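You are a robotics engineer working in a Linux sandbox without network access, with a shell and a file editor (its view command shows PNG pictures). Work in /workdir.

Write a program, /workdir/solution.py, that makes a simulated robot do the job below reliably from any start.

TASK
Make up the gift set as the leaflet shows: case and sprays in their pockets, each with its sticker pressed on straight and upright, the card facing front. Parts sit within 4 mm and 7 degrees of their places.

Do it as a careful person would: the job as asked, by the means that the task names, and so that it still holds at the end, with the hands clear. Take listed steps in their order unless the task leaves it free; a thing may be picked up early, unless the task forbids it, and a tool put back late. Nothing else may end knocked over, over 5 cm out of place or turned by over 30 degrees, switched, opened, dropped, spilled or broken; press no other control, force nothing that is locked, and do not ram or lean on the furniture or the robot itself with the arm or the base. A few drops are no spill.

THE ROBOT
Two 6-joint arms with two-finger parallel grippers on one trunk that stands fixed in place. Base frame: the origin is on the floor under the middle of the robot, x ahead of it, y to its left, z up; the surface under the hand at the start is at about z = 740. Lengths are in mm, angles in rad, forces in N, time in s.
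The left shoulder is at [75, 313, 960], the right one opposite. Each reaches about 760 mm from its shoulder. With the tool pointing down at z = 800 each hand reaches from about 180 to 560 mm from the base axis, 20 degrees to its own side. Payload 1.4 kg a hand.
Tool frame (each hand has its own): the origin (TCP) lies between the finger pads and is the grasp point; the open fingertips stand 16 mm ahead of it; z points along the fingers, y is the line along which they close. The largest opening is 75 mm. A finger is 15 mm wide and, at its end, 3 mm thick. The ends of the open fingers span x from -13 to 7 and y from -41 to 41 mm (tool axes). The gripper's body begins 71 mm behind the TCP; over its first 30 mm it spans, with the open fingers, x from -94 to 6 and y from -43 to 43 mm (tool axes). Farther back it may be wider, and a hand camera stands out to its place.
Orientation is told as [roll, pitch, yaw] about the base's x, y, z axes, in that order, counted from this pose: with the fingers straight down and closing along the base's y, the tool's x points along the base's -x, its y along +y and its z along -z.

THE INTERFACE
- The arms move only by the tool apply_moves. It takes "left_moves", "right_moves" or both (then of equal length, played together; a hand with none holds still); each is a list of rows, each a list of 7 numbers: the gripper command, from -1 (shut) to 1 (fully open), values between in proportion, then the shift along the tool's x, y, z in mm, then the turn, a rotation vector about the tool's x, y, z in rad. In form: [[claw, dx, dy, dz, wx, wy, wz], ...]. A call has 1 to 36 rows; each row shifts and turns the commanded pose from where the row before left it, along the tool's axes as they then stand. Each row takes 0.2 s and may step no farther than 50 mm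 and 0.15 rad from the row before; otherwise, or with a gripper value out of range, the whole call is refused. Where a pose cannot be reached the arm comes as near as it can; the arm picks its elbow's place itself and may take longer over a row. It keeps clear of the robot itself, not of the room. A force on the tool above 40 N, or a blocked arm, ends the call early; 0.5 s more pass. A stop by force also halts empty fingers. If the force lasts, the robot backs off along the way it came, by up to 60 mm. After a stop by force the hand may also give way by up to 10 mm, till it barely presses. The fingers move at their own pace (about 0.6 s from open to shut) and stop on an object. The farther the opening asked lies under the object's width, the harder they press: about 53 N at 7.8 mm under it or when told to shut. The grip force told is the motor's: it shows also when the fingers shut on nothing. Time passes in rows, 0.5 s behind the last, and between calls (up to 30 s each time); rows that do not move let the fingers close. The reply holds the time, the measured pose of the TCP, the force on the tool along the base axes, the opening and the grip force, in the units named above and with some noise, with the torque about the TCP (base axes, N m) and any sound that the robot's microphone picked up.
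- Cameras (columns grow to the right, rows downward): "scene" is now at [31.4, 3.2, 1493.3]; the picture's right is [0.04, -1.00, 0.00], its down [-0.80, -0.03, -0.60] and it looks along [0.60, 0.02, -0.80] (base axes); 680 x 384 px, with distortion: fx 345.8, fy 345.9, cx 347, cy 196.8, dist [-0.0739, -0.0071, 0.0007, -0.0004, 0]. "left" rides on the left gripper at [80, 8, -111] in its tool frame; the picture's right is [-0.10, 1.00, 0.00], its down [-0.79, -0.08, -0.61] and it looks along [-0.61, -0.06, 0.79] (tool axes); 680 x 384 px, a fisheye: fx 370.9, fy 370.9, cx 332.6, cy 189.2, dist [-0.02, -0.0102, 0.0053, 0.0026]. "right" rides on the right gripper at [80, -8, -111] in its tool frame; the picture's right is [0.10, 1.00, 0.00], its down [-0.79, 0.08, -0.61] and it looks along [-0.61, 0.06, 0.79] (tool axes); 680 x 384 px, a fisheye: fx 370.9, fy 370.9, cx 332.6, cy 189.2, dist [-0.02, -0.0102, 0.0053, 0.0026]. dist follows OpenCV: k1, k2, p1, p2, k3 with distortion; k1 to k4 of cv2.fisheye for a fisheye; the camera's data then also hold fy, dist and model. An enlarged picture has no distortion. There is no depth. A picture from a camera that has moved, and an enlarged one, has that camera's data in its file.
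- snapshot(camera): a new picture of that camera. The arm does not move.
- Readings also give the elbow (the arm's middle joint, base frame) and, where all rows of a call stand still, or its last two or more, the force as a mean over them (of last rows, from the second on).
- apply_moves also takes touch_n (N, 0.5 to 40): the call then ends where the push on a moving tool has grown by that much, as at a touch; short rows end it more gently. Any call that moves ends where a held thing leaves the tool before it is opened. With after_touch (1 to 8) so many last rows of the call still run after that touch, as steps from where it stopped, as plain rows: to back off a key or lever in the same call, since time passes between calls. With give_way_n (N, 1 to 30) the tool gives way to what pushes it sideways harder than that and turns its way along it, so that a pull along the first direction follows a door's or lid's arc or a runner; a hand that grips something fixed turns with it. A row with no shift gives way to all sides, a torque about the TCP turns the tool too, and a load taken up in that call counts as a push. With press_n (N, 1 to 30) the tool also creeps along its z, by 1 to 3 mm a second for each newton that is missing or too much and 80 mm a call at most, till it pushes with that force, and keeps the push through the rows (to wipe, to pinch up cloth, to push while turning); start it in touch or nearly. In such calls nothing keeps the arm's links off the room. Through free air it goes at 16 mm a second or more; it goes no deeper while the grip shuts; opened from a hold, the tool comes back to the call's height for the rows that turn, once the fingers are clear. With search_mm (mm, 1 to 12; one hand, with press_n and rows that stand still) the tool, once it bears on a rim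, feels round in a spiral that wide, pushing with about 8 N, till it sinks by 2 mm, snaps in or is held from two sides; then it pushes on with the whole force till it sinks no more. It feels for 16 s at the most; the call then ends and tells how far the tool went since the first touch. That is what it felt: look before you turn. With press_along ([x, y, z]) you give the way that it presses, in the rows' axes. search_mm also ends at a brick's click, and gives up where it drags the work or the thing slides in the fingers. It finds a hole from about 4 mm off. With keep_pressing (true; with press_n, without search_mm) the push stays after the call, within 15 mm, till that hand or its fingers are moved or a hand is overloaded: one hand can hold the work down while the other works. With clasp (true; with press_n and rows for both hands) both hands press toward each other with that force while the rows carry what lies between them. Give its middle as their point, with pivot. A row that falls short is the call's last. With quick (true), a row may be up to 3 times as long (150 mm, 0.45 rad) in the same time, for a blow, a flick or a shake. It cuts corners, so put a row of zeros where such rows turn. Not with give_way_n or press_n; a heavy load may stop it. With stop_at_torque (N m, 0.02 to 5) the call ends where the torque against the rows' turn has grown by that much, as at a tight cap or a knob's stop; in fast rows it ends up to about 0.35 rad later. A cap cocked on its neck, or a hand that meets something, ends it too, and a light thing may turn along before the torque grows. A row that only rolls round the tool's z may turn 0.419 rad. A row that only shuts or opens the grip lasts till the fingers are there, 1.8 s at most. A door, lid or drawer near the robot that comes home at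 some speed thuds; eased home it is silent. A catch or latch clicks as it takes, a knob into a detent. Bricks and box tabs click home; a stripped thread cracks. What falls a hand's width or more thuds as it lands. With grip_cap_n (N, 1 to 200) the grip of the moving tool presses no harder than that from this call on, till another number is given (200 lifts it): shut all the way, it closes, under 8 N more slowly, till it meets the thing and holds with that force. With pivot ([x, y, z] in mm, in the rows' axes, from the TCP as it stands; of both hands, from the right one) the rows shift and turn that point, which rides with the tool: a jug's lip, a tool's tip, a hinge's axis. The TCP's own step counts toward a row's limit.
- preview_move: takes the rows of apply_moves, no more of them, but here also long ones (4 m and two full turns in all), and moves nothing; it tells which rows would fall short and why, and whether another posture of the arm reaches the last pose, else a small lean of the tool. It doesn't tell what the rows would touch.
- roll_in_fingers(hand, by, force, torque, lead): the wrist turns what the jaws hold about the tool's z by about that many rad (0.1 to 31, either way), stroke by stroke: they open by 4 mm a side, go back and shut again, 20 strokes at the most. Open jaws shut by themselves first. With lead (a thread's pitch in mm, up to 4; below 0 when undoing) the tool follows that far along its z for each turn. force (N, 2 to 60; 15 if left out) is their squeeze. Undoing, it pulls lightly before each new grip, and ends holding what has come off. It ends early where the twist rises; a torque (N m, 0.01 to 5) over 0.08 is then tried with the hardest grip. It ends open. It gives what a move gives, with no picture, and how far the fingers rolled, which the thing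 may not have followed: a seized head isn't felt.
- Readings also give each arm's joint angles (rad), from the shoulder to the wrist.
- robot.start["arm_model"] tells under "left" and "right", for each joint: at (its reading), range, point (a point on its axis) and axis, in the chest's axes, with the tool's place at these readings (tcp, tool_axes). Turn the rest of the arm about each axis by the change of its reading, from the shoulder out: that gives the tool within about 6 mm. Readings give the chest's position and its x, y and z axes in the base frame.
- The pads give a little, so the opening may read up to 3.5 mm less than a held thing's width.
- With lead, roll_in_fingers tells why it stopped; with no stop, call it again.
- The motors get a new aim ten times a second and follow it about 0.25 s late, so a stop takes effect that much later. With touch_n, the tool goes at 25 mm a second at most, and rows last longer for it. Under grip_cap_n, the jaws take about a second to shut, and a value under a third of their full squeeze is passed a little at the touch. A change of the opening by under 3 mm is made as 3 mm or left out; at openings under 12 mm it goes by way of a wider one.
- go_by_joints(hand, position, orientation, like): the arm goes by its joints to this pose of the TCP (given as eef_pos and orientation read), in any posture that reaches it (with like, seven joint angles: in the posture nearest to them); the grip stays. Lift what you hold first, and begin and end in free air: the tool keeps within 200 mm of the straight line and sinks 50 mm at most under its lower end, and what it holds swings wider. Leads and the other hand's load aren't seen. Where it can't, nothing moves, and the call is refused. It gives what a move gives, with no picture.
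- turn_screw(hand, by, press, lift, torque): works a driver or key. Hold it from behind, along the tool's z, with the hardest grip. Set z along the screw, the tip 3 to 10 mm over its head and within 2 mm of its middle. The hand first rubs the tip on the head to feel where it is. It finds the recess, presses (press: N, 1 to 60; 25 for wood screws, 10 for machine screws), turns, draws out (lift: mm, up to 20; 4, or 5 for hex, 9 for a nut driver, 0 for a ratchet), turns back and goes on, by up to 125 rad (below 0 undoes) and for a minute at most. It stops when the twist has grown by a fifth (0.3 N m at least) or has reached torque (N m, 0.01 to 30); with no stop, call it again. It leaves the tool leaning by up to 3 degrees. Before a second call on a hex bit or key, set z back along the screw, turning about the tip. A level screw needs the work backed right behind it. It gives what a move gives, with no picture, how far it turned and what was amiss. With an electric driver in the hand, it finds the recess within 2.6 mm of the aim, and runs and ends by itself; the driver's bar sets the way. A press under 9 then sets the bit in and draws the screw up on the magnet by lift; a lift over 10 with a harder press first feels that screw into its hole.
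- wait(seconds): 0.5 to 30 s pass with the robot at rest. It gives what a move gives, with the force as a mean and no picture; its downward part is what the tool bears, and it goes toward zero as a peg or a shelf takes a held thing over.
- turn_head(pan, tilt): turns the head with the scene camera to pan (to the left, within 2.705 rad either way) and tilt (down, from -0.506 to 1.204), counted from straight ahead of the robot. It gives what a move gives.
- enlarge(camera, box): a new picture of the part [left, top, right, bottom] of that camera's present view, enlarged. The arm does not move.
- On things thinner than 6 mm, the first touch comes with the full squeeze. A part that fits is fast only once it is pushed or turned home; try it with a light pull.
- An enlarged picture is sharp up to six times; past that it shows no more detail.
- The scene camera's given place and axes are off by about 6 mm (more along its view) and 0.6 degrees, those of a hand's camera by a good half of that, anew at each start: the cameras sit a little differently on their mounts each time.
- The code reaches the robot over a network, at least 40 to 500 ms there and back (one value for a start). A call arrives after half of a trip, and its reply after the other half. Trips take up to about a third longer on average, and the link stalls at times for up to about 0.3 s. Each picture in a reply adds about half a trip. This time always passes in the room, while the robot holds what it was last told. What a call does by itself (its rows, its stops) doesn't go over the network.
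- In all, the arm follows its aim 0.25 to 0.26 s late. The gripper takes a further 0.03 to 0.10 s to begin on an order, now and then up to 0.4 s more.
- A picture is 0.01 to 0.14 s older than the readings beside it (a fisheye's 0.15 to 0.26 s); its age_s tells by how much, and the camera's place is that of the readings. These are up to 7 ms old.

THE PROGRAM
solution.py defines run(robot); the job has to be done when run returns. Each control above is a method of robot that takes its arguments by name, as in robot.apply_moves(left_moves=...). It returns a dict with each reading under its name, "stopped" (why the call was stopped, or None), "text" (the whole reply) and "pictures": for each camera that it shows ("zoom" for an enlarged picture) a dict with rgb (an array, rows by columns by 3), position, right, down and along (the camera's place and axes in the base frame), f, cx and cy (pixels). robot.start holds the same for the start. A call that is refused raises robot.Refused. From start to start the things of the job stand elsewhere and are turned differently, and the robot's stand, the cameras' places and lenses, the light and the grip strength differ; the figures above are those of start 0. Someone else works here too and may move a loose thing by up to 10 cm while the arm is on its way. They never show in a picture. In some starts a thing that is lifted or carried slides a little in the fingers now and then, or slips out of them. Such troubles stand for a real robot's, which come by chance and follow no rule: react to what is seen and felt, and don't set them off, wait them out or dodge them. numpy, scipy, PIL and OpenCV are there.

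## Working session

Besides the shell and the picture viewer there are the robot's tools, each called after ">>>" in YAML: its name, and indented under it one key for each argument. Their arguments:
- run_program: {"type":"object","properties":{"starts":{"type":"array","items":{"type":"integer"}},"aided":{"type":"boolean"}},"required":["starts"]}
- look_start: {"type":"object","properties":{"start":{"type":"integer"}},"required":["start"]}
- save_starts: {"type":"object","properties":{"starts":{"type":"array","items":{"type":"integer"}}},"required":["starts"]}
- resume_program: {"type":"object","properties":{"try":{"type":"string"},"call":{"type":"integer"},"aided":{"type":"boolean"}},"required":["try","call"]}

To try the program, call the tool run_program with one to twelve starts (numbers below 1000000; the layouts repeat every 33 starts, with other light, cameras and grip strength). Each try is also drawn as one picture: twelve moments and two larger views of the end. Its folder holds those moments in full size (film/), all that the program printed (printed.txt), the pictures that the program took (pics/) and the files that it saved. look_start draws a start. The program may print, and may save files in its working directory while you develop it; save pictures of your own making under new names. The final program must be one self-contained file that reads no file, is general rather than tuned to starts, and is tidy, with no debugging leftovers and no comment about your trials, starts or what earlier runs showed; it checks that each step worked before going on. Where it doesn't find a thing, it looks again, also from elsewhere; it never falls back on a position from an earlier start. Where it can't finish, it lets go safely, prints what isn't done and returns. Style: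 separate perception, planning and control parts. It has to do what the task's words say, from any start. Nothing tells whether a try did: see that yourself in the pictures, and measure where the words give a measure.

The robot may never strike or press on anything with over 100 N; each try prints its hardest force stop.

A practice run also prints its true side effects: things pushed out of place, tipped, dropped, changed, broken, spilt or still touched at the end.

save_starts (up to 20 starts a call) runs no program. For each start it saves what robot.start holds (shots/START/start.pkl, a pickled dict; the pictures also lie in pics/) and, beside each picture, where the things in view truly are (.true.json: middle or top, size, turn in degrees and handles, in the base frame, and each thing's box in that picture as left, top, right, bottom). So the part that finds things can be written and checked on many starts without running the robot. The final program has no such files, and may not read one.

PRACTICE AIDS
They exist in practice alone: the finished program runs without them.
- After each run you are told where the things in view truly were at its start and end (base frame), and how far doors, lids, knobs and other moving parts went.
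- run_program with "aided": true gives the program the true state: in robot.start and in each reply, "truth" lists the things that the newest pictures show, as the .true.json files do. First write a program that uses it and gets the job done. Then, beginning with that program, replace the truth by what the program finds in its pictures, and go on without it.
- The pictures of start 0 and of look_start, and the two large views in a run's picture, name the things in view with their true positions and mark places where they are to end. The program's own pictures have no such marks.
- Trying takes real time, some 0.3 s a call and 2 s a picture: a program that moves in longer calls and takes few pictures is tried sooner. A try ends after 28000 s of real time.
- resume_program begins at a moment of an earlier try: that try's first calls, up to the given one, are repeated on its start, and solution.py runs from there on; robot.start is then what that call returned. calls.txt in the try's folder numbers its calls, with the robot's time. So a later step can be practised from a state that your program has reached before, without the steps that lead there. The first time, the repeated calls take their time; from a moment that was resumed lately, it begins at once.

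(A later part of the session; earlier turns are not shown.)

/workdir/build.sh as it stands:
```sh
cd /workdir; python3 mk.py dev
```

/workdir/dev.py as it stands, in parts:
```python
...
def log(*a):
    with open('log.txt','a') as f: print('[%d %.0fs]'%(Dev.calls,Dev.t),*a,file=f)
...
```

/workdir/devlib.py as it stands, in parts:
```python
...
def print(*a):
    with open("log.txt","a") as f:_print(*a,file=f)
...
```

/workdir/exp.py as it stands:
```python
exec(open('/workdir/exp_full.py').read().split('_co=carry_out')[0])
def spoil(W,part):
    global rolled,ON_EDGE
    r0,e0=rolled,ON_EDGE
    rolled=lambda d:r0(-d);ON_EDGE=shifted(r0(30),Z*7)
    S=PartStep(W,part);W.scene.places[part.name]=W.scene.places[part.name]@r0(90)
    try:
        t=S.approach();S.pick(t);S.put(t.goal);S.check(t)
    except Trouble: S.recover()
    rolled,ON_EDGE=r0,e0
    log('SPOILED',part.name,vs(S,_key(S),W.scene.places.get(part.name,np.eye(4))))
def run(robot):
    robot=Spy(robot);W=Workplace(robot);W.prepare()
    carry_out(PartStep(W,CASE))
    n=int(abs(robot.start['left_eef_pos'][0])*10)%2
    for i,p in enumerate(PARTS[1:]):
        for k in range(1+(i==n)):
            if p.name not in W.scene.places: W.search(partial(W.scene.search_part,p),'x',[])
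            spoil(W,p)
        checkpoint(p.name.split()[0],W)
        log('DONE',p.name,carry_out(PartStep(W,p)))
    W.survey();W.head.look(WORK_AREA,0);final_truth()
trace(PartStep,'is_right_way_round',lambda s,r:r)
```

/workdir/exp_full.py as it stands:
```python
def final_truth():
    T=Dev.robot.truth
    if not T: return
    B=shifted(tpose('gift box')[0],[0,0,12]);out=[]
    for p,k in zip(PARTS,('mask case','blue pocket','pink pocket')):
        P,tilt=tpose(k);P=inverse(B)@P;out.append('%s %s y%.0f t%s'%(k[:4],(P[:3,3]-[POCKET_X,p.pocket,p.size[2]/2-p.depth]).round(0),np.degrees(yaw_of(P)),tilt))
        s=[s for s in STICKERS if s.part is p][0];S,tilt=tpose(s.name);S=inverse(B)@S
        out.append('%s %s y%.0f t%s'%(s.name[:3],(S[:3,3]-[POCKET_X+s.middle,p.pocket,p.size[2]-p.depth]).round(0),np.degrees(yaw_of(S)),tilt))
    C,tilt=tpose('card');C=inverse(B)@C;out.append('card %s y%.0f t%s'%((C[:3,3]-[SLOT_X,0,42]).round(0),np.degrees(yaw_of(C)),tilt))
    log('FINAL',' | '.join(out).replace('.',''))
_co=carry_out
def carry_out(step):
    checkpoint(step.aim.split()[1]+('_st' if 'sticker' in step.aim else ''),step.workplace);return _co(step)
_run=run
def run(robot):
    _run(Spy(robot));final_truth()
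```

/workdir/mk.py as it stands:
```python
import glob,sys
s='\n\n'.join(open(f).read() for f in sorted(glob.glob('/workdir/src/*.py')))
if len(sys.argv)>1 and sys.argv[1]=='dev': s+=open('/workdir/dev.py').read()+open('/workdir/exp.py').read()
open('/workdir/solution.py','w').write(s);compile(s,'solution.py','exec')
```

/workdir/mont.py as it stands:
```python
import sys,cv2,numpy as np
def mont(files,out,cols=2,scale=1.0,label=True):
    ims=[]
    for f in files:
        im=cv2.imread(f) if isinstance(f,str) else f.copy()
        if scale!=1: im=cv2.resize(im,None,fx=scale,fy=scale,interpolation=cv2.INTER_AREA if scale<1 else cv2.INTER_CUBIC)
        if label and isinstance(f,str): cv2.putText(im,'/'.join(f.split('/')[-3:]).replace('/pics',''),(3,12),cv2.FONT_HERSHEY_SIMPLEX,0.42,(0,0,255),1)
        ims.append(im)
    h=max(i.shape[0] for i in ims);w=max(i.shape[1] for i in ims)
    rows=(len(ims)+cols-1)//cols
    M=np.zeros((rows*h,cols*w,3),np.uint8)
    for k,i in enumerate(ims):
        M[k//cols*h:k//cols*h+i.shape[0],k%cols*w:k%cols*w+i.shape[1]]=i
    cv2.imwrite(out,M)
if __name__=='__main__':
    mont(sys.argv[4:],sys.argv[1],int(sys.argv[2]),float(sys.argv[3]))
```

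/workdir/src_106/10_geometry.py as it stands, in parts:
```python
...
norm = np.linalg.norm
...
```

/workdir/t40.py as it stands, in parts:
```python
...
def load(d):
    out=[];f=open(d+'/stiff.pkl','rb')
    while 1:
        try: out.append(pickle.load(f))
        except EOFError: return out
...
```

```bash
cd /workdir && cat > t48.py <<'E'
import pickle,glob,sys
for run in sorted(sum((glob.glob('runs/'+a) for a in sys.argv[1:]),[])):
    last=None;out=[]
    for f in sorted(glob.glob(run+'/v*.pkl')):
        T=pickle.load(open(f,'rb'))['truth'];t=[v for k,v in T.items() if 'card' in k]
        if t and t[0]['centre'][0]!=last:
            last=t[0]['centre'][0];out.append('%s:%.0f'%(f[-7:-4],last))
            if len(out)>4 or t[0]['centre'][2]>815: break
    print(run[5:],' '.join(out))
E
python3 t48.py '109_*' '107_*' '106_*' '105_*'; grep -E 'TROUBLE|SPOILED|DONE|approach \[' runs/109_start20848/log.txt | cut -c1-150
```

```text
105_start20461 001:628 029:627 085:626 162:637
105_start20462 001:628 034:627 081:626 092:627 138:636
105_start20465 001:627 083:626 140:639
105_start20466 001:627 081:626 107:627 138:633
105_start20469 001:628 034:627 084:626 105:627 136:637
105_start20474 001:628 034:627 082:626 103:627 134:640
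105_start20476 001:628 029:627 095:626 117:627 154:633
105_start20485 001:627 091:626 144:655 145:623 146:647
105_start20486 001:628 029:627 082:626 136:639
105_start20488 001:628 046:627 163:634 164:635 165:639
105_start20491 001:627 085:626 125:627 156:642
105_start20492 001:627 085:626 117:627 138:635 139:640
106_start20485 001:627 092:626 145:637
106_start20793 001:628 034:627 093:626 115:627 146:636
106_start20794 001:627 085:626 128:627 138:636
106_start20797 001:628 034:627 089:626 141:627 151:632
106_start20798 001:628 033:627 085:626 117:627 148:634
106_start20801 001:628 042:627 082:626 102:627 142:635
106_start20802 001:627 082:626 124:627 134:640
106_start20803 001:628 034:627 085:626 113:627 146:639
106_start20805 001:627 087:626 146:634 147:636 148:635
106_start20807 001:627 086:626 107:627 138:632
106_start20808 001:627 083:626 105:627 140:635
106_start20809 001:628 034:627 091:626 113:627 144:635
107_start20823 001:628 029:627 155:626
107_start20824 001:628 034:627 087:626
107_start20825 001:628 034:627 087:626
107_start20851 001:628 034:627 073:626
109_start20823 001:628 029:627 081:626
109_start20833 001:628 034:627 097:626
109_start20848 001:628 034:627 093:626 106:627 108:626
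109_start20852 001:628 034:627 095:626
[51 72s]    approach [-2.6  0.  18.2] rpy[180.  15. 180.] goal [484.4   5.5 774. ] rpy[ 0.   0.  -0.2]
[92 126s]    approach [-20.    0.   14.9] rpy[180.  30. 180.] goal [484.1 -76.5 777. ] rpy[ 0.   0.  -0.2]
[121 157s] SPOILED blue spray TRUE [-11.9 -82.5   5. ] yaw -1 tilt 0 | believed [-12.  -82.3   5.2] rpy[ 1.1 -0.2 -1.5]
[129 169s]    approach [-20.   14.9   0. ] rpy[ -90.    0. -150.] goal [487.2 205.5 772. ] rpy[30.  -0.  -0.2]
[148 199s] SPOILED blue spray TRUE [-19.5 212.7   1. ] yaw 92 tilt 90 | believed [-496.4   -7.4 -772. ] rpy[0.  0.  0.2]
[162 225s]    approach [-20.    0.   14.9] rpy[180.  30. 180.] goal [484.1 -76.5 777. ] rpy[ 0.   0.  -0.2]
[193 262s]    approach [-20.  -14.9   0. ] rpy[ 90.   0. 150.] goal [487.3 240.5 772. ] rpy[-30.    0.   -0.2]
[226 316s]    approach [-20.    0.   14.9] rpy[180.  30. 180.] goal [484.1 -76.5 777. ] rpy[ 0.   0.  -0.2]
[248 340s] DONE blue spray True
[273 393s]    approach [-15.   14.5   0. ] rpy[90.  0.  0.] goal [487.5 275.5 772. ] rpy[30.   0.  59.8]
[289 421s] SPOILED pink spray TRUE [-21.4 270.9   1. ] yaw 144 tilt 90 | believed [-496.4   -7.4 -772. ] rpy[0.  0.  0.2]
[304 448s]    approach [-16.7   0.   15.1] rpy[180.  10. 180.] goal [484.7  87.5 777. ] rpy[ 0.   0.  -0.2]
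[334 482s]    approach [-18.4 -15.2   0. ] rpy[ 90.   0. 160.] goal [487.3 240.5 772. ] rpy[-30.    0.   -0.2]
[363 530s]    approach [-16.7   0.   15.1] rpy[180.  10. 180.] goal [484.7  87.5 777. ] rpy[ 0.   0.  -0.2]
[385 551s] DONE pink spray True
```

```bash
cd /workdir && sed -i 's/len(out)>4/len(out)>9/' t48.py && python3 t48.py '109_start20848' && grep -nE 'v \[(10[0-9]|11[0-9]|12[0-2])' runs/109_start20848/log.txt | cut -c1-130 | head -24; cat lg.sh
```

```text
109_start20848 001:628 034:627 093:626 106:627 108:626 109:634
187:[251 354s]  fit 80 fit_landmark v [102] sup 0.84 seen 0.91 d [0.7 1.5 1.7] [ 0.2 -0.2 -0. ]deg -> [497.1   6.9 773.7] rpy[ 0.2
188:[252 354s]  fit 81 fit_landmark v [103] sup 0.83 seen 0.91 d [0.  0.1 0.1] [ 0.1 -0.  -0.1]deg -> [496.4   5.5 772.1] rpy[ 0.1
190:[255 361s]  fit 82 fit_part v [104] sup 0.93 seen 1.00 d [-1.5  3.6 -4.2] [ 0.4  0.3 -0.4]deg -> [503.5 367.5 761.9] rpy[ 89.9
193:[257 364s]  fit 83 fit_part v [105] sup 0.92 seen 1.00 d [ 0.2 -0.8 -0.2] [ 0.  -0.1  0. ]deg -> [503.6 366.8 761.7] rpy[ 89.9
196:[266 384s]  fit 84 fit_part v [106] sup 0.91 seen 1.00 d [0.9 0.2 1.2] [-0.2 -0.4 -0. ]deg -> [504.5 367.  762.8] rpy[ 90.    
199:[268 386s]  fit 85 fit_part v [107] sup 0.92 seen 1.00 d [-1.5  0.4 -1.3] [ 0.1  0.4 -0. ]deg -> [503.  367.4 761.5] rpy[ 89.9
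203:[276 396s]  fit 86 look_at_load v [108] sup 0.93 seen 0.78 d [-0.  -0.3  1.9] [0.1 1.3 0.5]deg -> [502.5 367.2 800.2] rpy[ 90.
207:[280 406s]  fit 87 look_at_load v [109] sup 0.93 seen 0.78 d [ 0.2 -0.2 -0.5] [-0.5  0.4 -0.4]deg -> [485.4 273.9 794.2] rpy[3
210:[283 408s]  fit 88 look_at_load v [110] sup 0.92 seen 0.78 d [-0.4  0.3 -0.1] [-0.1  0.3  0.5]deg -> [484.3 275.7 774.5] rpy[3
215:[293 426s]  fit 89 fit_part v [112] sup 0.95 seen 1.00 d [-0.3 -0.2 -0.1] [-0.2 -0.5 -0. ]deg -> [480.5 282.8 764.9] rpy[-0.5 
217:[296 436s]  fit 90 fit_landmark v [113] sup 0.84 seen 0.91 d [-0.5  0.  -0.9] [-0.   0.2 -0.1]deg -> [495.9   5.5 771.1] rpy[-
218:[297 436s]  fit 91 fit_landmark v [114] sup 0.83 seen 0.91 d [-0.  0.  0.] [-0.  0. -0.]deg -> [496.4   5.5 772. ] rpy[-0.   0
220:[300 443s]  fit 92 fit_part v [115] sup 0.87 seen 1.00 d [-3.   1.6 -1.5] [0.7 0.6 0.1]deg -> [477.6 284.4 763.4] rpy[ 0.4 -0.
223:[302 445s]  fit 93 fit_part v [116] sup 0.86 seen 1.00 d [-0.3 -0.3 -0.5] [ 0.   0.2 -0.1]deg -> [477.3 284.2 762.9] rpy[ 0.6 
227:[307 452s]  fit 94 look_at_load v [117] sup 0.70 seen 0.77 d [0.8 1.3 0.7] [-0.1  0.3  0.5]deg -> [479.6 283.9 801.6] rpy[ 0.6
231:[309 456s]  fit 95 fit_landmark v [118] sup 0.95 seen 0.37 d [-0.9  0.9 -1.6] [ 0.2  0.2 -0.1]deg -> [495.6   6.4 770.4] rpy[ 
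232:[311 456s]  fit 96 look_at_load v [118, 119] sup 0.76 seen 0.82 d [-0.8  0.1  1.3] [-0.3  0.6  0.5]deg -> [482.8  87.2 817.6] 
235:[313 458s]  fit 97 fit_landmark v [120] sup 0.92 seen 0.32 d [ 0.1 -0.6  0.4] [-0.1 -0.1 -0. ]deg -> [496.5   4.9 772.4] rpy[-
236:[314 458s]  fit 98 look_at_load v [120, 121] sup 0.79 seen 0.82 d [ 0.3  0.1 -0.2] [-0.1 -0.2  0.5]deg -> [484.3  88.7 794.2] 
239:[323 470s]  fit 99 fit_landmark v [122] sup 1.00 seen 0.67 d [ 0.5  0.4 -0.3] [ 0.1 -0.2 -0.1]deg -> [496.9   5.8 771.7] rpy[ 
# lg.sh RUN pattern
grep -E "$2" runs/$1*/log.txt | sed 's/^runs\/[0-9]*_start//; s/\/log.txt//; s/  */ /g; s/\[ /[/g' | cut -c1-${3:-170}
```

```bash
cd /workdir && rm -rf src_110 && cp -r src src_110 && python3 mk.py && python3 lint.py solution.py; cp solution.py final_110.py; wc solution.py; awk 'length>120' solution.py | wc -l; grep -nE 'truth|open\(|pickle|imwrite|log\(.[A-Z]|trial|start [0-9]' solution.py; grep -n 'print' solution.py
```

```text
attrs stored never read {'__doc__'}
top unused {'run'}
undefined? cost {'scene', 'grasp', 'least_leeway', 'arm'}
undefined? seam {'view', 'self'}
undefined? wire_share {'view', 'circles', 'place'}
long lines []
trailing ws []
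3+ blanks []
no 2 blanks []
2428 lines
  2427  12795 113428 solution.py
0
642:    """The printed field inside a sticker's white border."""
2404:        print(f"Gave up on '{step.aim}': {error}.")
2423:        print(f"Stopped: {error}.")
2425:        print(f"Not done: {step.aim}.")
2427:        print("The gift set is made up.")
```

>>> run_program:
  starts: [21120,21121,21125,21129,21130,21136,21144,21145,21147,21148,21149,21151]

```text
start 21120: the program ran to its end; ended at 876 s after 504 calls; force stops 0; side effects: none; picture: runs/110_start21120/film.png
truly, at the start (base frame, mm): yellow mask case middle [494.0, 172.0, 759.0], turned 89.0 degrees; pink pocket spray middle [499.0, 347.0, 765.0], turned -95.0 degrees; blue pocket spray middle [476.0, 260.0, 765.0], turned 73.0 degrees; navy sticker middle [556.0, -260.0, 814.0], turned -90.0 degrees; green sticker middle [543.0, -320.0, 814.0], turned -90.0 degrees; orange sticker middle [543.0, -200.0, 814.0], turned -90.0 degrees; yellow greeting card middle [628.0, 290.0, 811.0], turned -90.0 degrees; gift box middle [500.0, 5.0, 760.0], turned -90.0 degrees; sticker peel block middle [572.0, -260.0, 781.0], turned -90.0 degrees; gift set board middle [545.0, 5.0, 753.0], turned -90.0 degrees
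truly, at the end (base frame, mm): yellow mask case middle [490.0, 5.0, 774.0], turned -90.0 degrees; pink pocket spray middle [488.0, 80.0, 777.0], turned -90.0 degrees; blue pocket spray middle [490.0, -85.0, 777.0], turned -90.0 degrees; navy sticker middle [489.0, 4.0, 785.0], turned -90.0 degrees; green sticker middle [466.0, 88.0, 794.0], turned -89.0 degrees; orange sticker middle [468.0, -77.0, 794.0], turned -91.0 degrees; yellow greeting card middle [562.0, 6.0, 814.0], turned -90.0 degrees; sticker peel block middle [572.0, -260.0, 781.0], turned -90.0 degrees
The gift set is made up.

start 21121: the program ran to its end; ended at 786 s after 476 calls; force stops 0; side effects: none; picture: runs/110_start21121/film.png
truly, at the start (base frame, mm): yellow mask case middle [490.0, 142.0, 759.0], turned -88.0 degrees; pink pocket spray middle [479.0, 334.0, 765.0], turned 9.0 degrees; blue pocket spray middle [496.0, 219.0, 765.0], turned -86.0 degrees; navy sticker middle [556.0, -310.0, 814.0], turned -90.0 degrees; green sticker middle [543.0, -370.0, 814.0], turned -90.0 degrees; orange sticker middle [543.0, -250.0, 814.0], turned -90.0 degrees; yellow greeting card middle [627.0, 240.0, 811.0], turned -90.0 degrees; pen pot middle [-15.0, 580.0, 799.0], turned 180.0 degrees; sticker peel block middle [572.0, -310.0, 781.0], turned -90.0 degrees
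truly, at the end (base frame, mm): yellow mask case middle [488.0, -47.0, 774.0], turned -90.0 degrees; pink pocket spray middle [488.0, 29.0, 777.0], turned -90.0 degrees; blue pocket spray middle [489.0, -135.0, 777.0], turned -90.0 degrees; navy sticker middle [486.0, -46.0, 785.0], turned -90.0 degrees; green sticker middle [466.0, 38.0, 794.0], turned -90.0 degrees; orange sticker middle [468.0, -128.0, 794.0], turned -90.0 degrees; yellow greeting card middle [565.0, -46.0, 814.0], turned -90.0 degrees; pen pot middle [-15.0, 580.0, 799.0], turned 180.0 degrees; sticker peel block middle [571.0, -310.0, 781.0], turned -90.0 degrees
The gift set is made up.

start 21125: the program ran to its end; ended at 744 s after 471 calls; force stops 0; side effects: none; picture: runs/110_start21125/film.png
truly, at the start (base frame, mm): yellow mask case middle [490.0, 142.0, 759.0], turned -88.0 degrees; pink pocket spray middle [503.0, 337.0, 765.0], turned 28.0 degrees; blue pocket spray middle [496.0, 219.0, 765.0], turned -86.0 degrees; navy sticker middle [556.0, -310.0, 814.0], turned -90.0 degrees; green sticker middle [543.0, -370.0, 814.0], turned -90.0 degrees; orange sticker middle [543.0, -250.0, 814.0], turned -90.0 degrees; yellow greeting card middle [628.0, 240.0, 811.0], turned -90.0 degrees; pen pot middle [-15.0, 580.0, 799.0], turned 180.0 degrees; sticker peel block middle [572.0, -310.0, 781.0], turned -90.0 degrees
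truly, at the end (base frame, mm): yellow mask case middle [486.0, -47.0, 774.0], turned -90.0 degrees; pink pocket spray middle [487.0, 29.0, 777.0], turned -90.0 degrees; blue pocket spray middle [487.0, -136.0, 777.0], turned -90.0 degrees; navy sticker middle [486.0, -45.0, 785.0], turned -89.0 degrees; green sticker middle [466.0, 36.0, 794.0], turned -90.0 degrees; orange sticker middle [465.0, -129.0, 794.0], turned -90.0 degrees; yellow greeting card middle [560.0, -45.0, 814.0], turned -90.0 degrees; pen pot middle [-15.0, 580.0, 799.0], turned 180.0 degrees; sticker peel block middle [571.0, -310.0, 781.0], turned -90.0 degrees
The gift set is made up.

start 21129: the program ran to its end; ended at 801 s after 457 calls; force stops 0; side effects: none; picture: runs/110_start21129/film.png
truly, at the start (base frame, mm): yellow mask case middle [490.0, 192.0, 759.0], turned -88.0 degrees; pink pocket spray middle [499.0, 347.0, 765.0], turned -95.0 degrees; blue pocket spray middle [496.0, 269.0, 765.0], turned -86.0 degrees; navy sticker middle [556.0, -260.0, 814.0], turned -90.0 degrees; green sticker middle [543.0, -320.0, 814.0], turned -90.0 degrees; orange sticker middle [543.0, -200.0, 814.0], turned -90.0 degrees; yellow greeting card middle [627.0, 290.0, 811.0], turned -90.0 degrees; gift box middle [500.0, 5.0, 760.0], turned -90.0 degrees; sticker peel block middle [572.0, -260.0, 781.0], turned -90.0 degrees; gift set board middle [545.0, 5.0, 753.0], turned -90.0 degrees
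truly, at the end (base frame, mm): yellow mask case middle [490.0, 5.0, 774.0], turned -90.0 degrees; pink pocket spray middle [488.0, 78.0, 777.0], turned -90.0 degrees; blue pocket spray middle [488.0, -86.0, 777.0], turned -90.0 degrees; navy sticker middle [490.0, 4.0, 785.0], turned -90.0 degrees; green sticker middle [468.0, 85.0, 794.0], turned -90.0 degrees; orange sticker middle [467.0, -78.0, 794.0], turned -90.0 degrees; yellow greeting card middle [565.0, 4.0, 814.0], turned -90.0 degrees; sticker peel block middle [571.0, -260.0, 781.0], turned -90.0 degrees
The gift set is made up.

start 21130: the program ran to its end; ended at 808 s after 487 calls; force stops 0; side effects: none; picture: runs/110_start21130/film.png
truly, at the start (base frame, mm): yellow mask case middle [490.0, 242.0, 759.0], turned -88.0 degrees; pink pocket spray middle [470.0, 401.0, 765.0], turned 97.0 degrees; blue pocket spray middle [496.0, 319.0, 765.0], turned -86.0 degrees; navy sticker middle [556.0, -210.0, 814.0], turned -90.0 degrees; green sticker middle [543.0, -270.0, 814.0], turned -90.0 degrees; orange sticker middle [543.0, -150.0, 814.0], turned -90.0 degrees; yellow greeting card middle [628.0, 340.0, 811.0], turned -90.0 degrees; pen pot middle [-15.0, 680.0, 799.0], turned 180.0 degrees; sticker peel block middle [572.0, -210.0, 781.0], turned -90.0 degrees
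truly, at the end (base frame, mm): yellow mask case middle [489.0, 56.0, 774.0], turned -90.0 degrees; pink pocket spray middle [488.0, 130.0, 777.0], turned -90.0 degrees; blue pocket spray middle [489.0, -35.0, 777.0], turned -90.0 degrees; navy sticker middle [489.0, 57.0, 785.0], turned -90.0 degrees; green sticker middle [467.0, 137.0, 794.0], turned -89.0 degrees; orange sticker middle [467.0, -26.0, 794.0], turned -90.0 degrees; yellow greeting card middle [565.0, 55.0, 814.0], turned -90.0 degrees; pen pot middle [-15.0, 680.0, 799.0], turned 180.0 degrees; sticker peel block middle [570.0, -209.0, 781.0], turned -90.0 degrees
The gift set is made up.

start 21136: the program ran to its end; ended at 758 s after 466 calls; force stops 0; side effects: none; picture: runs/110_start21136/film.png
truly, at the start (base frame, mm): yellow mask case middle [490.0, 142.0, 759.0], turned -88.0 degrees; pink pocket spray middle [499.0, 297.0, 765.0], turned -95.0 degrees; blue pocket spray middle [496.0, 219.0, 765.0], turned -86.0 degrees; navy sticker middle [556.0, -310.0, 814.0], turned -90.0 degrees; green sticker middle [543.0, -370.0, 814.0], turned -90.0 degrees; orange sticker middle [543.0, -250.0, 814.0], turned -90.0 degrees; yellow greeting card middle [628.0, 240.0, 811.0], turned -90.0 degrees; gift box middle [500.0, -45.0, 760.0], turned -90.0 degrees; pen pot middle [-15.0, 580.0, 799.0], turned 180.0 degrees; gift set board middle [545.0, -45.0, 753.0], turned -90.0 degrees; sticker peel block middle [572.0, -310.0, 781.0], turned -90.0 degrees
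truly, at the end (base frame, mm): yellow mask case middle [488.0, -46.0, 774.0], turned -90.0 degrees; pink pocket spray middle [488.0, 29.0, 777.0], turned -90.0 degrees; blue pocket spray middle [488.0, -135.0, 777.0], turned -90.0 degrees; navy sticker middle [487.0, -47.0, 785.0], turned -90.0 degrees; green sticker middle [467.0, 37.0, 794.0], turned -90.0 degrees; orange sticker middle [466.0, -128.0, 794.0], turned -90.0 degrees; yellow greeting card middle [562.0, -45.0, 814.0], turned -90.0 degrees; pen pot middle [-15.0, 580.0, 799.0], turned 180.0 degrees; sticker peel block middle [572.0, -310.0, 781.0], turned -90.0 degrees
The gift set is made up.

start 21144: the program ran to its end; ended at 864 s after 589 calls; force stops 0; side effects: none; picture: runs/110_start21144/film.png
truly, at the start (base frame, mm): yellow mask case middle [492.0, 175.0, 759.0], turned 95.0 degrees; pink pocket spray middle [499.0, 347.0, 765.0], turned -95.0 degrees; blue pocket spray middle [496.0, 269.0, 765.0], turned -86.0 degrees; navy sticker middle [556.0, -260.0, 814.0], turned -90.0 degrees; green sticker middle [543.0, -320.0, 814.0], turned -90.0 degrees; orange sticker middle [543.0, -200.0, 814.0], turned -90.0 degrees; yellow greeting card middle [627.0, 290.0, 811.0], turned -90.0 degrees; pen pot middle [-15.0, 630.0, 799.0], turned 180.0 degrees; sticker peel block middle [572.0, -260.0, 781.0], turned -90.0 degrees
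truly, at the end (base frame, mm): yellow mask case middle [489.0, 5.0, 774.0], turned -90.0 degrees; pink pocket spray middle [488.0, 79.0, 777.0], turned -89.0 degrees; blue pocket spray middle [487.0, -86.0, 777.0], turned -90.0 degrees; navy sticker middle [489.0, 5.0, 785.0], turned -90.0 degrees; green sticker middle [467.0, 86.0, 794.0], turned -88.0 degrees; orange sticker middle [470.0, -80.0, 794.0], turned -90.0 degrees; yellow greeting card middle [562.0, 4.0, 814.0], turned -90.0 degrees; pen pot middle [-15.0, 630.0, 799.0], turned 180.0 degrees; sticker peel block middle [571.0, -259.0, 781.0], turned -90.0 degrees
The gift set is made up.

start 21145: the program ran to its end; ended at 930 s after 560 calls; force stops 0; side effects: none; picture: runs/110_start21145/film.png
truly, at the start (base frame, mm): yellow mask case middle [490.0, 192.0, 759.0], turned -88.0 degrees; pink pocket spray middle [509.0, 371.0, 765.0], turned 84.0 degrees; blue pocket spray middle [496.0, 269.0, 765.0], turned -86.0 degrees; navy sticker middle [556.0, -260.0, 814.0], turned -90.0 degrees; green sticker middle [543.0, -320.0, 814.0], turned -90.0 degrees; orange sticker middle [543.0, -200.0, 814.0], turned -90.0 degrees; yellow greeting card middle [628.0, 290.0, 811.0], turned -90.0 degrees; pen pot middle [-15.0, 630.0, 799.0], turned 180.0 degrees; sticker peel block middle [572.0, -260.0, 781.0], turned -90.0 degrees
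truly, at the end (base frame, mm): yellow mask case middle [489.0, 5.0, 774.0], turned -90.0 degrees; pink pocket spray middle [487.0, 80.0, 777.0], turned -90.0 degrees; blue pocket spray middle [489.0, -85.0, 777.0], turned -90.0 degrees; navy sticker middle [489.0, 5.0, 785.0], turned -90.0 degrees; green sticker middle [467.0, 87.0, 794.0], turned -90.0 degrees; orange sticker middle [467.0, -77.0, 794.0], turned -90.0 degrees; yellow greeting card middle [566.0, 5.0, 814.0], turned -90.0 degrees; pen pot middle [-15.0, 630.0, 799.0], turned 180.0 degrees; sticker peel block middle [570.0, -260.0, 781.0], turned -90.0 degrees
The gift set is made up.

start 21147: the program ran to its end; ended at 801 s after 502 calls; force stops 0; side effects: none; picture: runs/110_start21147/film.png
truly, at the start (base frame, mm): yellow mask case middle [490.0, 192.0, 759.0], turned -88.0 degrees; pink pocket spray middle [460.0, 370.0, 765.0], turned 94.0 degrees; blue pocket spray middle [496.0, 269.0, 765.0], turned -86.0 degrees; navy sticker middle [556.0, -260.0, 814.0], turned -90.0 degrees; green sticker middle [543.0, -320.0, 814.0], turned -90.0 degrees; orange sticker middle [543.0, -200.0, 814.0], turned -90.0 degrees; yellow greeting card middle [628.0, 290.0, 811.0], turned -90.0 degrees; pen pot middle [-15.0, 630.0, 799.0], turned 180.0 degrees; sticker peel block middle [572.0, -260.0, 781.0], turned -90.0 degrees
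truly, at the end (base frame, mm): yellow mask case middle [489.0, 5.0, 774.0], turned -90.0 degrees; pink pocket spray middle [487.0, 80.0, 777.0], turned -90.0 degrees; blue pocket spray middle [487.0, -84.0, 777.0], turned -90.0 degrees; navy sticker middle [488.0, 4.0, 785.0], turned -90.0 degrees; green sticker middle [466.0, 87.0, 794.0], turned -90.0 degrees; orange sticker middle [466.0, -77.0, 794.0], turned -90.0 degrees; yellow greeting card middle [564.0, 4.0, 814.0], turned -90.0 degrees; pen pot middle [-15.0, 630.0, 799.0], turned 180.0 degrees; sticker peel block middle [571.0, -260.0, 781.0], turned -90.0 degrees
The gift set is made up.

start 21148: the program ran to its end; ended at 830 s after 526 calls; force stops 0; side effects: none; picture: runs/110_start21148/film.png
truly, at the start (base frame, mm): yellow mask case middle [507.0, 286.0, 759.0], turned 95.0 degrees; pink pocket spray middle [493.0, 476.0, 765.0], turned 52.0 degrees; blue pocket spray middle [496.0, 369.0, 765.0], turned -86.0 degrees; navy sticker middle [556.0, -160.0, 814.0], turned -90.0 degrees; green sticker middle [543.0, -220.0, 814.0], turned -90.0 degrees; orange sticker middle [543.0, -100.0, 814.0], turned -90.0 degrees; yellow greeting card middle [628.0, 390.0, 811.0], turned -90.0 degrees; pen pot middle [-15.0, 730.0, 799.0], turned 180.0 degrees; sticker peel block middle [572.0, -160.0, 781.0], turned -90.0 degrees
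truly, at the end (base frame, mm): yellow mask case middle [490.0, 105.0, 774.0], turned -90.0 degrees; pink pocket spray middle [490.0, 179.0, 777.0], turned -90.0 degrees; blue pocket spray middle [488.0, 16.0, 777.0], turned -90.0 degrees; navy sticker middle [490.0, 105.0, 785.0], turned -90.0 degrees; green sticker middle [468.0, 185.0, 794.0], turned -88.0 degrees; orange sticker middle [468.0, 23.0, 794.0], turned -90.0 degrees; yellow greeting card middle [566.0, 105.0, 814.0], turned -90.0 degrees; pen pot middle [-15.0, 730.0, 799.0], turned 180.0 degrees; gift box middle [501.0, 104.0, 760.0], turned -90.0 degrees; sticker peel block middle [570.0, -159.0, 781.0], turned -90.0 degrees
The gift set is made up.

start 21149: the program ran to its end; ended at 1000 s after 521 calls; force stops 0; side effects: none; picture: runs/110_start21149/film.png
truly, at the start (base frame, mm): yellow mask case middle [514.0, 232.0, 759.0], turned 104.0 degrees; pink pocket spray middle [510.0, 420.0, 765.0], turned -31.0 degrees; blue pocket spray middle [496.0, 319.0, 765.0], turned -86.0 degrees; navy sticker middle [556.0, -210.0, 814.0], turned -90.0 degrees; green sticker middle [543.0, -270.0, 814.0], turned -90.0 degrees; orange sticker middle [543.0, -150.0, 814.0], turned -90.0 degrees; yellow greeting card middle [628.0, 340.0, 811.0], turned -90.0 degrees; pen pot middle [-15.0, 680.0, 799.0], turned 180.0 degrees; sticker peel block middle [572.0, -210.0, 781.0], turned -90.0 degrees
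truly, at the end (base frame, mm): yellow mask case middle [490.0, 56.0, 774.0], turned -90.0 degrees; pink pocket spray middle [488.0, 131.0, 777.0], turned -90.0 degrees; blue pocket spray middle [488.0, -34.0, 777.0], turned -90.0 degrees; navy sticker middle [489.0, 55.0, 785.0], turned -90.0 degrees; green sticker middle [467.0, 136.0, 794.0], turned -88.0 degrees; orange sticker middle [467.0, -26.0, 794.0], turned -90.0 degrees; yellow greeting card middle [565.0, 55.0, 814.0], turned -90.0 degrees; pen pot middle [-15.0, 680.0, 799.0], turned 180.0 degrees; sticker peel block middle [571.0, -210.0, 781.0], turned -90.0 degrees
The gift set is made up.

start 21151: the program ran to its end; ended at 929 s after 451 calls; force stops 0; side effects: none; picture: runs/110_start21151/film.png
truly, at the start (base frame, mm): yellow mask case middle [490.0, 142.0, 759.0], turned -88.0 degrees; pink pocket spray middle [499.0, 297.0, 765.0], turned -95.0 degrees; blue pocket spray middle [496.0, 219.0, 765.0], turned -86.0 degrees; navy sticker middle [556.0, -310.0, 814.0], turned -90.0 degrees; green sticker middle [543.0, -370.0, 814.0], turned -90.0 degrees; orange sticker middle [543.0, -250.0, 814.0], turned -90.0 degrees; yellow greeting card middle [628.0, 240.0, 811.0], turned -90.0 degrees; pen pot middle [-15.0, 580.0, 799.0], turned 180.0 degrees; sticker peel block middle [572.0, -310.0, 781.0], turned -90.0 degrees
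truly, at the end (base frame, mm): yellow mask case middle [490.0, -45.0, 774.0], turned -90.0 degrees; pink pocket spray middle [490.0, 30.0, 777.0], turned -90.0 degrees; blue pocket spray middle [490.0, -134.0, 777.0], turned -90.0 degrees; navy sticker middle [489.0, -45.0, 785.0], turned -90.0 degrees; green sticker middle [468.0, 36.0, 794.0], turned -90.0 degrees; orange sticker middle [470.0, -128.0, 794.0], turned -90.0 degrees; yellow greeting card middle [565.0, -45.0, 814.0], turned -90.0 degrees; pen pot middle [-15.0, 580.0, 799.0], turned 180.0 degrees; sticker peel block middle [571.0, -310.0, 781.0], turned -90.0 degrees
The gift set is made up.
```

```bash
cd /workdir && ls runs/110_start21144 runs/110_start21144/film; ls runs/110_start21144/pics | tail -30 | tr '\n' ' '; echo; grep -n '' runs/110_start21144/calls.txt | awk 'NR>300 && NR<312' | cut -c1-200; grep -ciE 'stopped' runs/110_start21144/calls.txt; grep -iE 'stopped' runs/110_start21144/calls.txt | cut -c1-200
```

```text
runs/110_start21144:
calls.txt
film
film.png
pics
printed.txt
solution.py

runs/110_start21144/film:
00_0s.png
01_33s.png
02_63s.png
03_97s.png
04_144s.png
05_213s.png
06_264s.png
07_372s.png
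08_515s.png
09_670s.png
10_751s.png
11_864s.png
615_zoom.json 615_zoom.png 624_zoom.json 624_zoom.png 625_zoom.json 625_zoom.png 628_zoom.json 628_zoom.png 631_zoom.json 631_zoom.png 632_zoom.json 632_zoom.png 633_zoom.json 633_zoom.png 634_zoom.json 634_zoom.png 635_zoom.json 635_zoom.png 636_zoom.json 636_zoom.png 637_zoom.json 637_zoom.png 638_zoom.json 638_zoom.png 639_zoom.json 639_zoom.png 640_zoom.json 640_zoom.png 641_zoom.json 641_zoom.png 
301:301 378.7 s apply_moves
302:302 384.2 s apply_moves
303:303 385.0 s go_by_joints
304:304 385.8 s apply_moves
305:305 385.8 s enlarge
306:306 387.2 s apply_moves
307:307 388.8 s apply_moves
308:308 391.4 s apply_moves
309:309 394.6 s apply_moves
310:310 397.8 s apply_moves
311:311 401.0 s apply_moves
0
```

View /workdir/runs/110_start21144/film.png

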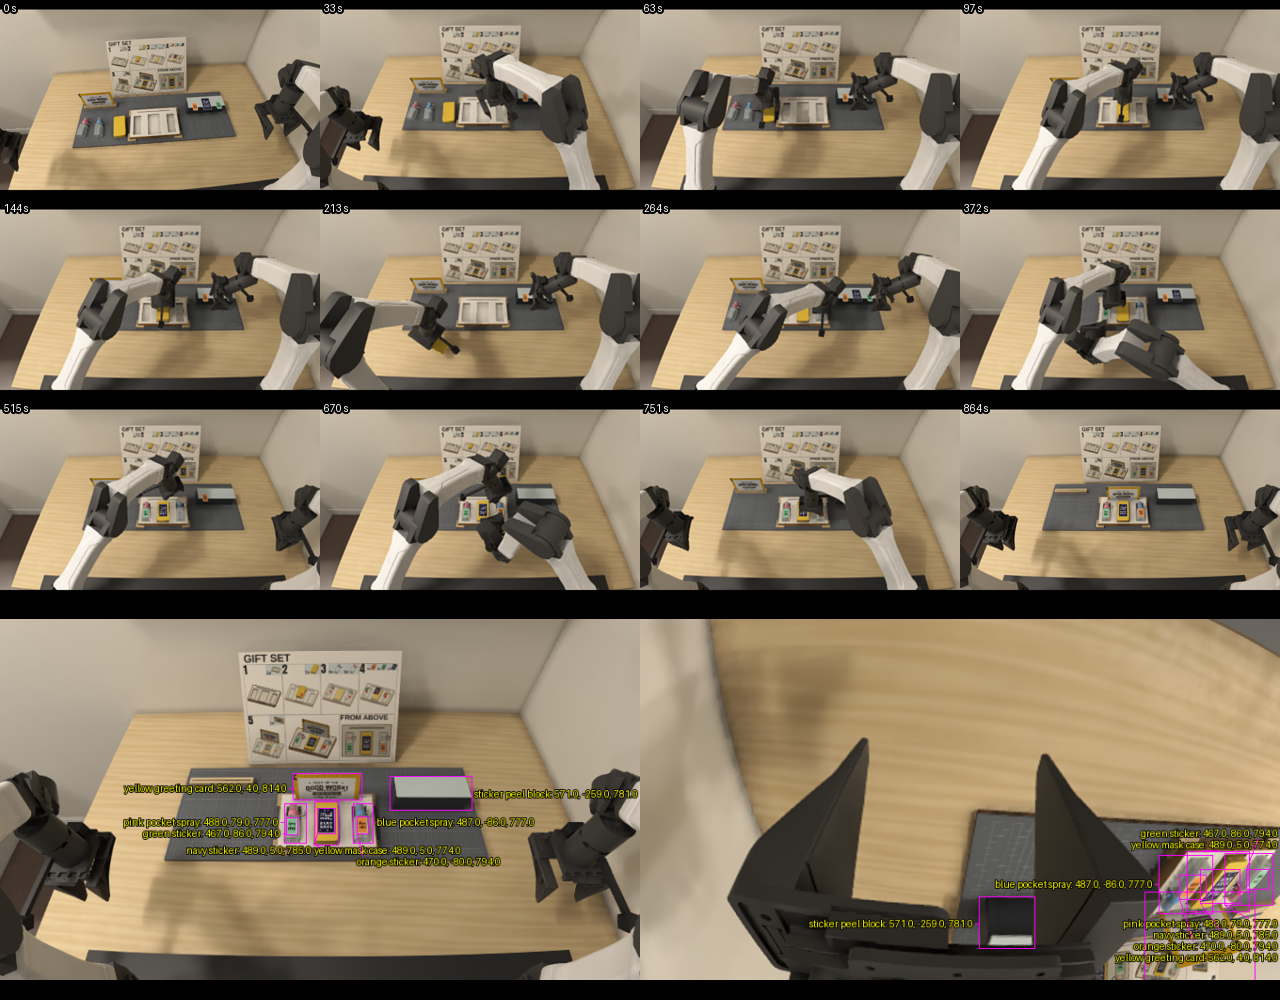

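```bash
cd /workdir && awk '$2>540 && $2<800' runs/110_start21144/calls.txt | awk '{printf "%s:%s:%s ", $1,int($2),substr($4,1,1)}'; echo; ls runs/110_start21144/pics/*.png | sed 's/.*\///; s/_zoom.png//' | awk '$1+0>420' | tr '\n' ' '
```

```text
398:542:a 399:545:a 400:549:a 401:553:a 402:557:a 403:560:a 404:565:a 405:568:a 406:572:a 407:576:a 408:580:a 409:583:a 410:588:a 411:591:a 412:595:a 413:599:a 414:603:a 415:606:a 416:610:a 417:614:a 418:617:a 419:622:a 420:625:a 421:629:a 422:631:a 423:636:a 424:637:g 425:637:e 426:637:e 427:637:e 428:637:e 429:637:e 430:638:e 431:639:e 432:644:a 433:645:a 434:645:e 435:647:a 436:647:e 437:649:a 438:649:e 439:650:a 440:651:a 441:656:a 442:659:a 443:659:e 444:665:a 445:666:a 446:666:e 447:666:e 448:666:e 449:668:a 450:668:e 451:668:e 452:669:a 453:669:e 454:670:e 455:671:a 456:672:a 457:673:a 458:673:e 459:673:e 460:674:a 461:675:a 462:676:a 463:676:a 464:676:e 465:677:e 466:678:a 467:678:a 468:679:a 469:680:a 470:680:e 471:680:e 472:681:a 473:682:a 474:683:a 475:683:a 476:683:e 477:684:e 478:685:a 479:685:a 480:685:e 481:686:e 482:687:a 483:688:a 484:688:e 485:688:e 486:690:a 487:693:a 488:695:a 489:698:a 490:701:a 491:703:a 492:710:a 493:711:g 494:714:a 495:714:e 496:715:a 497:717:a 498:720:a 499:723:a 500:727:a 501:730:a 502:734:a 503:737:a 504:741:a 505:744:a 506:747:a 507:751:a 508:754:a 509:758:a 510:761:a 511:763:a 512:768:a 513:769:g 514:769:e 515:769:e 516:769:e 517:769:e 518:769:e 519:770:e 520:775:a 521:776:a 522:776:e 523:777:e 524:782:a 525:784:a 526:784:e 527:787:a 528:787:e 529:788:a 530:791:a 531:793:a 532:794:a 533:796:a 534:796:e 535:797:a 
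421 431 472 473 474 475 476 477 478 481 483 485 490 493 494 495 497 498 500 502 506 507 512 513 518 519 524 525 528 529 532 533 544 564 565 566 567 568 569 572 573 576 578 585 588 593 601 602 603 608 609 611 612 614 615 624 625 628 631 632 633 634 635 636 637 638 639 640 641 
```

```bash
cd /workdir && P=runs/110_start21144/pics; python3 - <<'E'
import cv2
from mont import mont
P='runs/110_start21144/pics/'
ims=[]
for n in (512,513,518,519,524,525,528,529,532,533,566,640):
    im=cv2.imread(P+'%d_zoom.png'%n);k=330/max(im.shape[:2]);im=cv2.resize(im,None,fx=k,fy=k,interpolation=cv2.INTER_AREA);cv2.putText(im,str(n),(3,14),0,.5,(0,0,255),1);ims.append(im)
mont(ims,'m.png',4,1.0,False)
E
```

```text
(no output)
```

View /workdir/m.png

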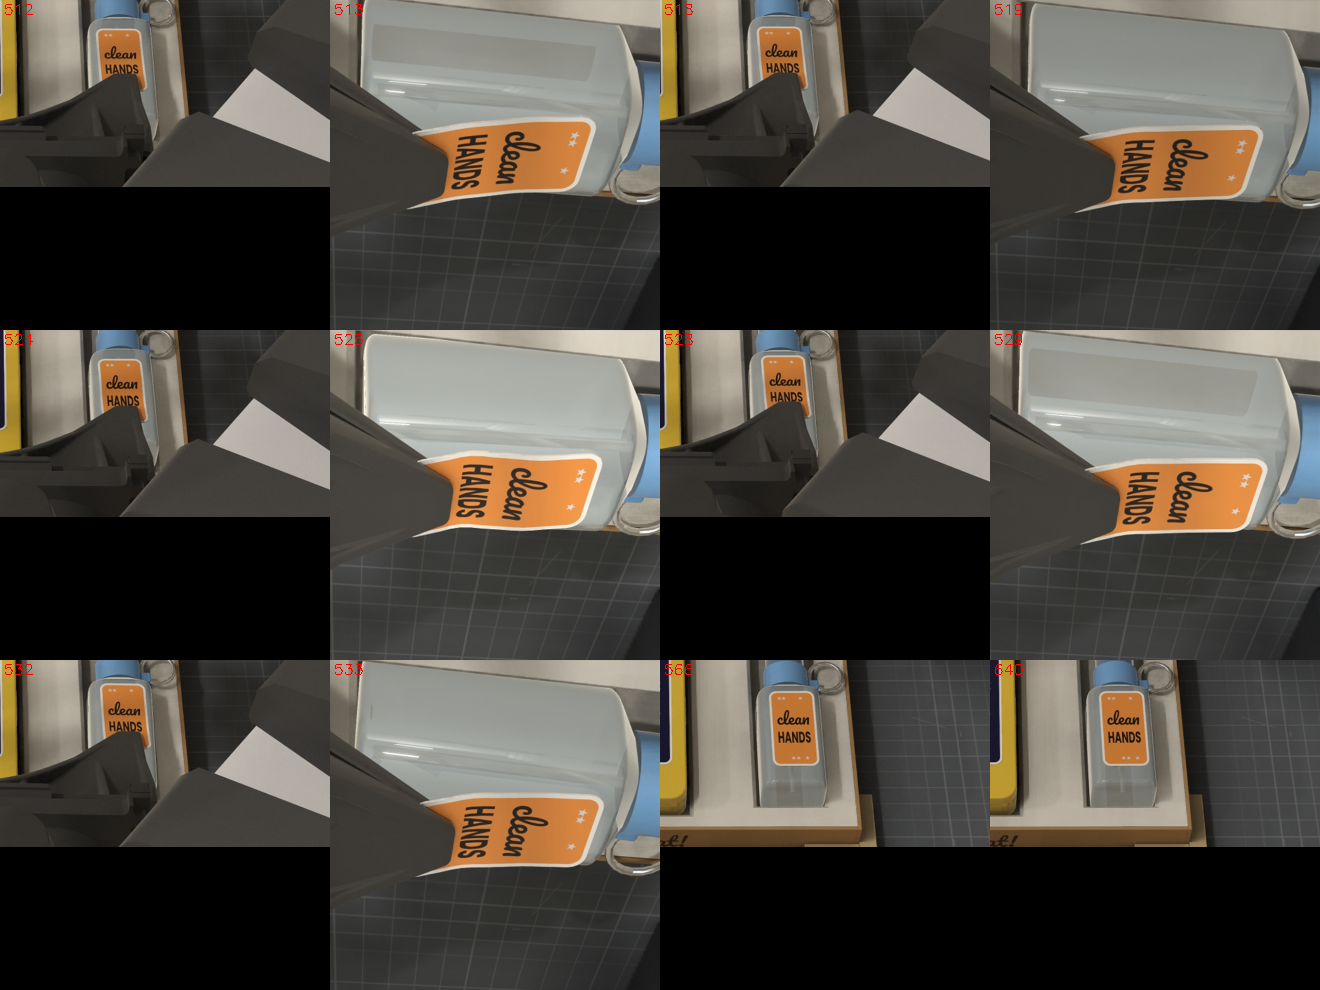

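```bash
cd /workdir && cat > t49.py <<'E'
import glob,re,numpy as np
from collections import defaultdict
D=defaultdict(list)
for f in sorted(glob.glob('runs/09[0-9]_*/log.txt')+glob.glob('runs/08[5-9]_*/log.txt')+glob.glob('runs/10[56]_*/log.txt')):
    for l in open(f):
        if 'FINAL' in l:
            v={m[0]:np.array([float(x) for x in m[1].split()]) for m in re.findall(r'(\w+) \[([^\]]*)\]',l.split('FINAL')[1])}
            for s,p in(('nav','mask'),('ora','blue'),('gre','pink')):
                d=(v[s]-v[p])[:2]
                if np.linalg.norm(d)<15: D[s].append((d,f[5:-8]))
for s in D:
    a=np.array([d for d,_ in D[s]]);n=np.linalg.norm(a,axis=1);print(s,len(a),'mean',a.mean(0).round(2),'sd',a.std(0).round(2),'>2.5:',[(D[s][i][1],a[i].tolist()) for i in np.where(n>2.5)[0]])
E
python3 t49.py; cp exp_full.py exp.py; sh build.sh
```

```text
nav 53 mean [-0.55 -0.06] sd [0.66 0.94] >2.5: []
ora 53 mean [-0.25 -0.15] sd [0.64 0.92] >2.5: []
gre 53 mean [-0.32  0.08] sd [0.8  1.06] >2.5: [('085_start7342', [-2.0, 2.0])]
```

>>> run_program:
  starts: [21144]
  aided: true

```text
start 21144: the program ran to its end; ended at 806 s after 517 calls; force stops 0; side effects: none; picture: runs/111_start21144/film.png
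truly, at the start (base frame, mm): yellow mask case middle [492.0, 175.0, 759.0], turned 95.0 degrees; pink pocket spray middle [499.0, 347.0, 765.0], turned -95.0 degrees; blue pocket spray middle [496.0, 269.0, 765.0], turned -86.0 degrees; navy sticker middle [556.0, -260.0, 814.0], turned -90.0 degrees; green sticker middle [543.0, -320.0, 814.0], turned -90.0 degrees; orange sticker middle [543.0, -200.0, 814.0], turned -90.0 degrees; yellow greeting card middle [627.0, 290.0, 811.0], turned -90.0 degrees; pen pot middle [-15.0, 630.0, 799.0], turned 180.0 degrees; sticker peel block middle [572.0, -260.0, 781.0], turned -90.0 degrees
truly, at the end (base frame, mm): yellow mask case middle [490.0, 5.0, 774.0], turned -90.0 degrees; pink pocket spray middle [489.0, 80.0, 777.0], turned -90.0 degrees; blue pocket spray middle [490.0, -86.0, 777.0], turned -90.0 degrees; navy sticker middle [489.0, 4.0, 785.0], turned -90.0 degrees; green sticker middle [467.0, 87.0, 794.0], turned -90.0 degrees; orange sticker middle [469.0, -78.0, 794.0], turned -90.0 degrees; yellow greeting card middle [565.0, 5.0, 814.0], turned -90.0 degrees; pen pot middle [-15.0, 630.0, 799.0], turned 180.0 degrees; sticker peel block middle [570.0, -259.0, 781.0], turned -90.0 degrees
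The gift set is made up.
```

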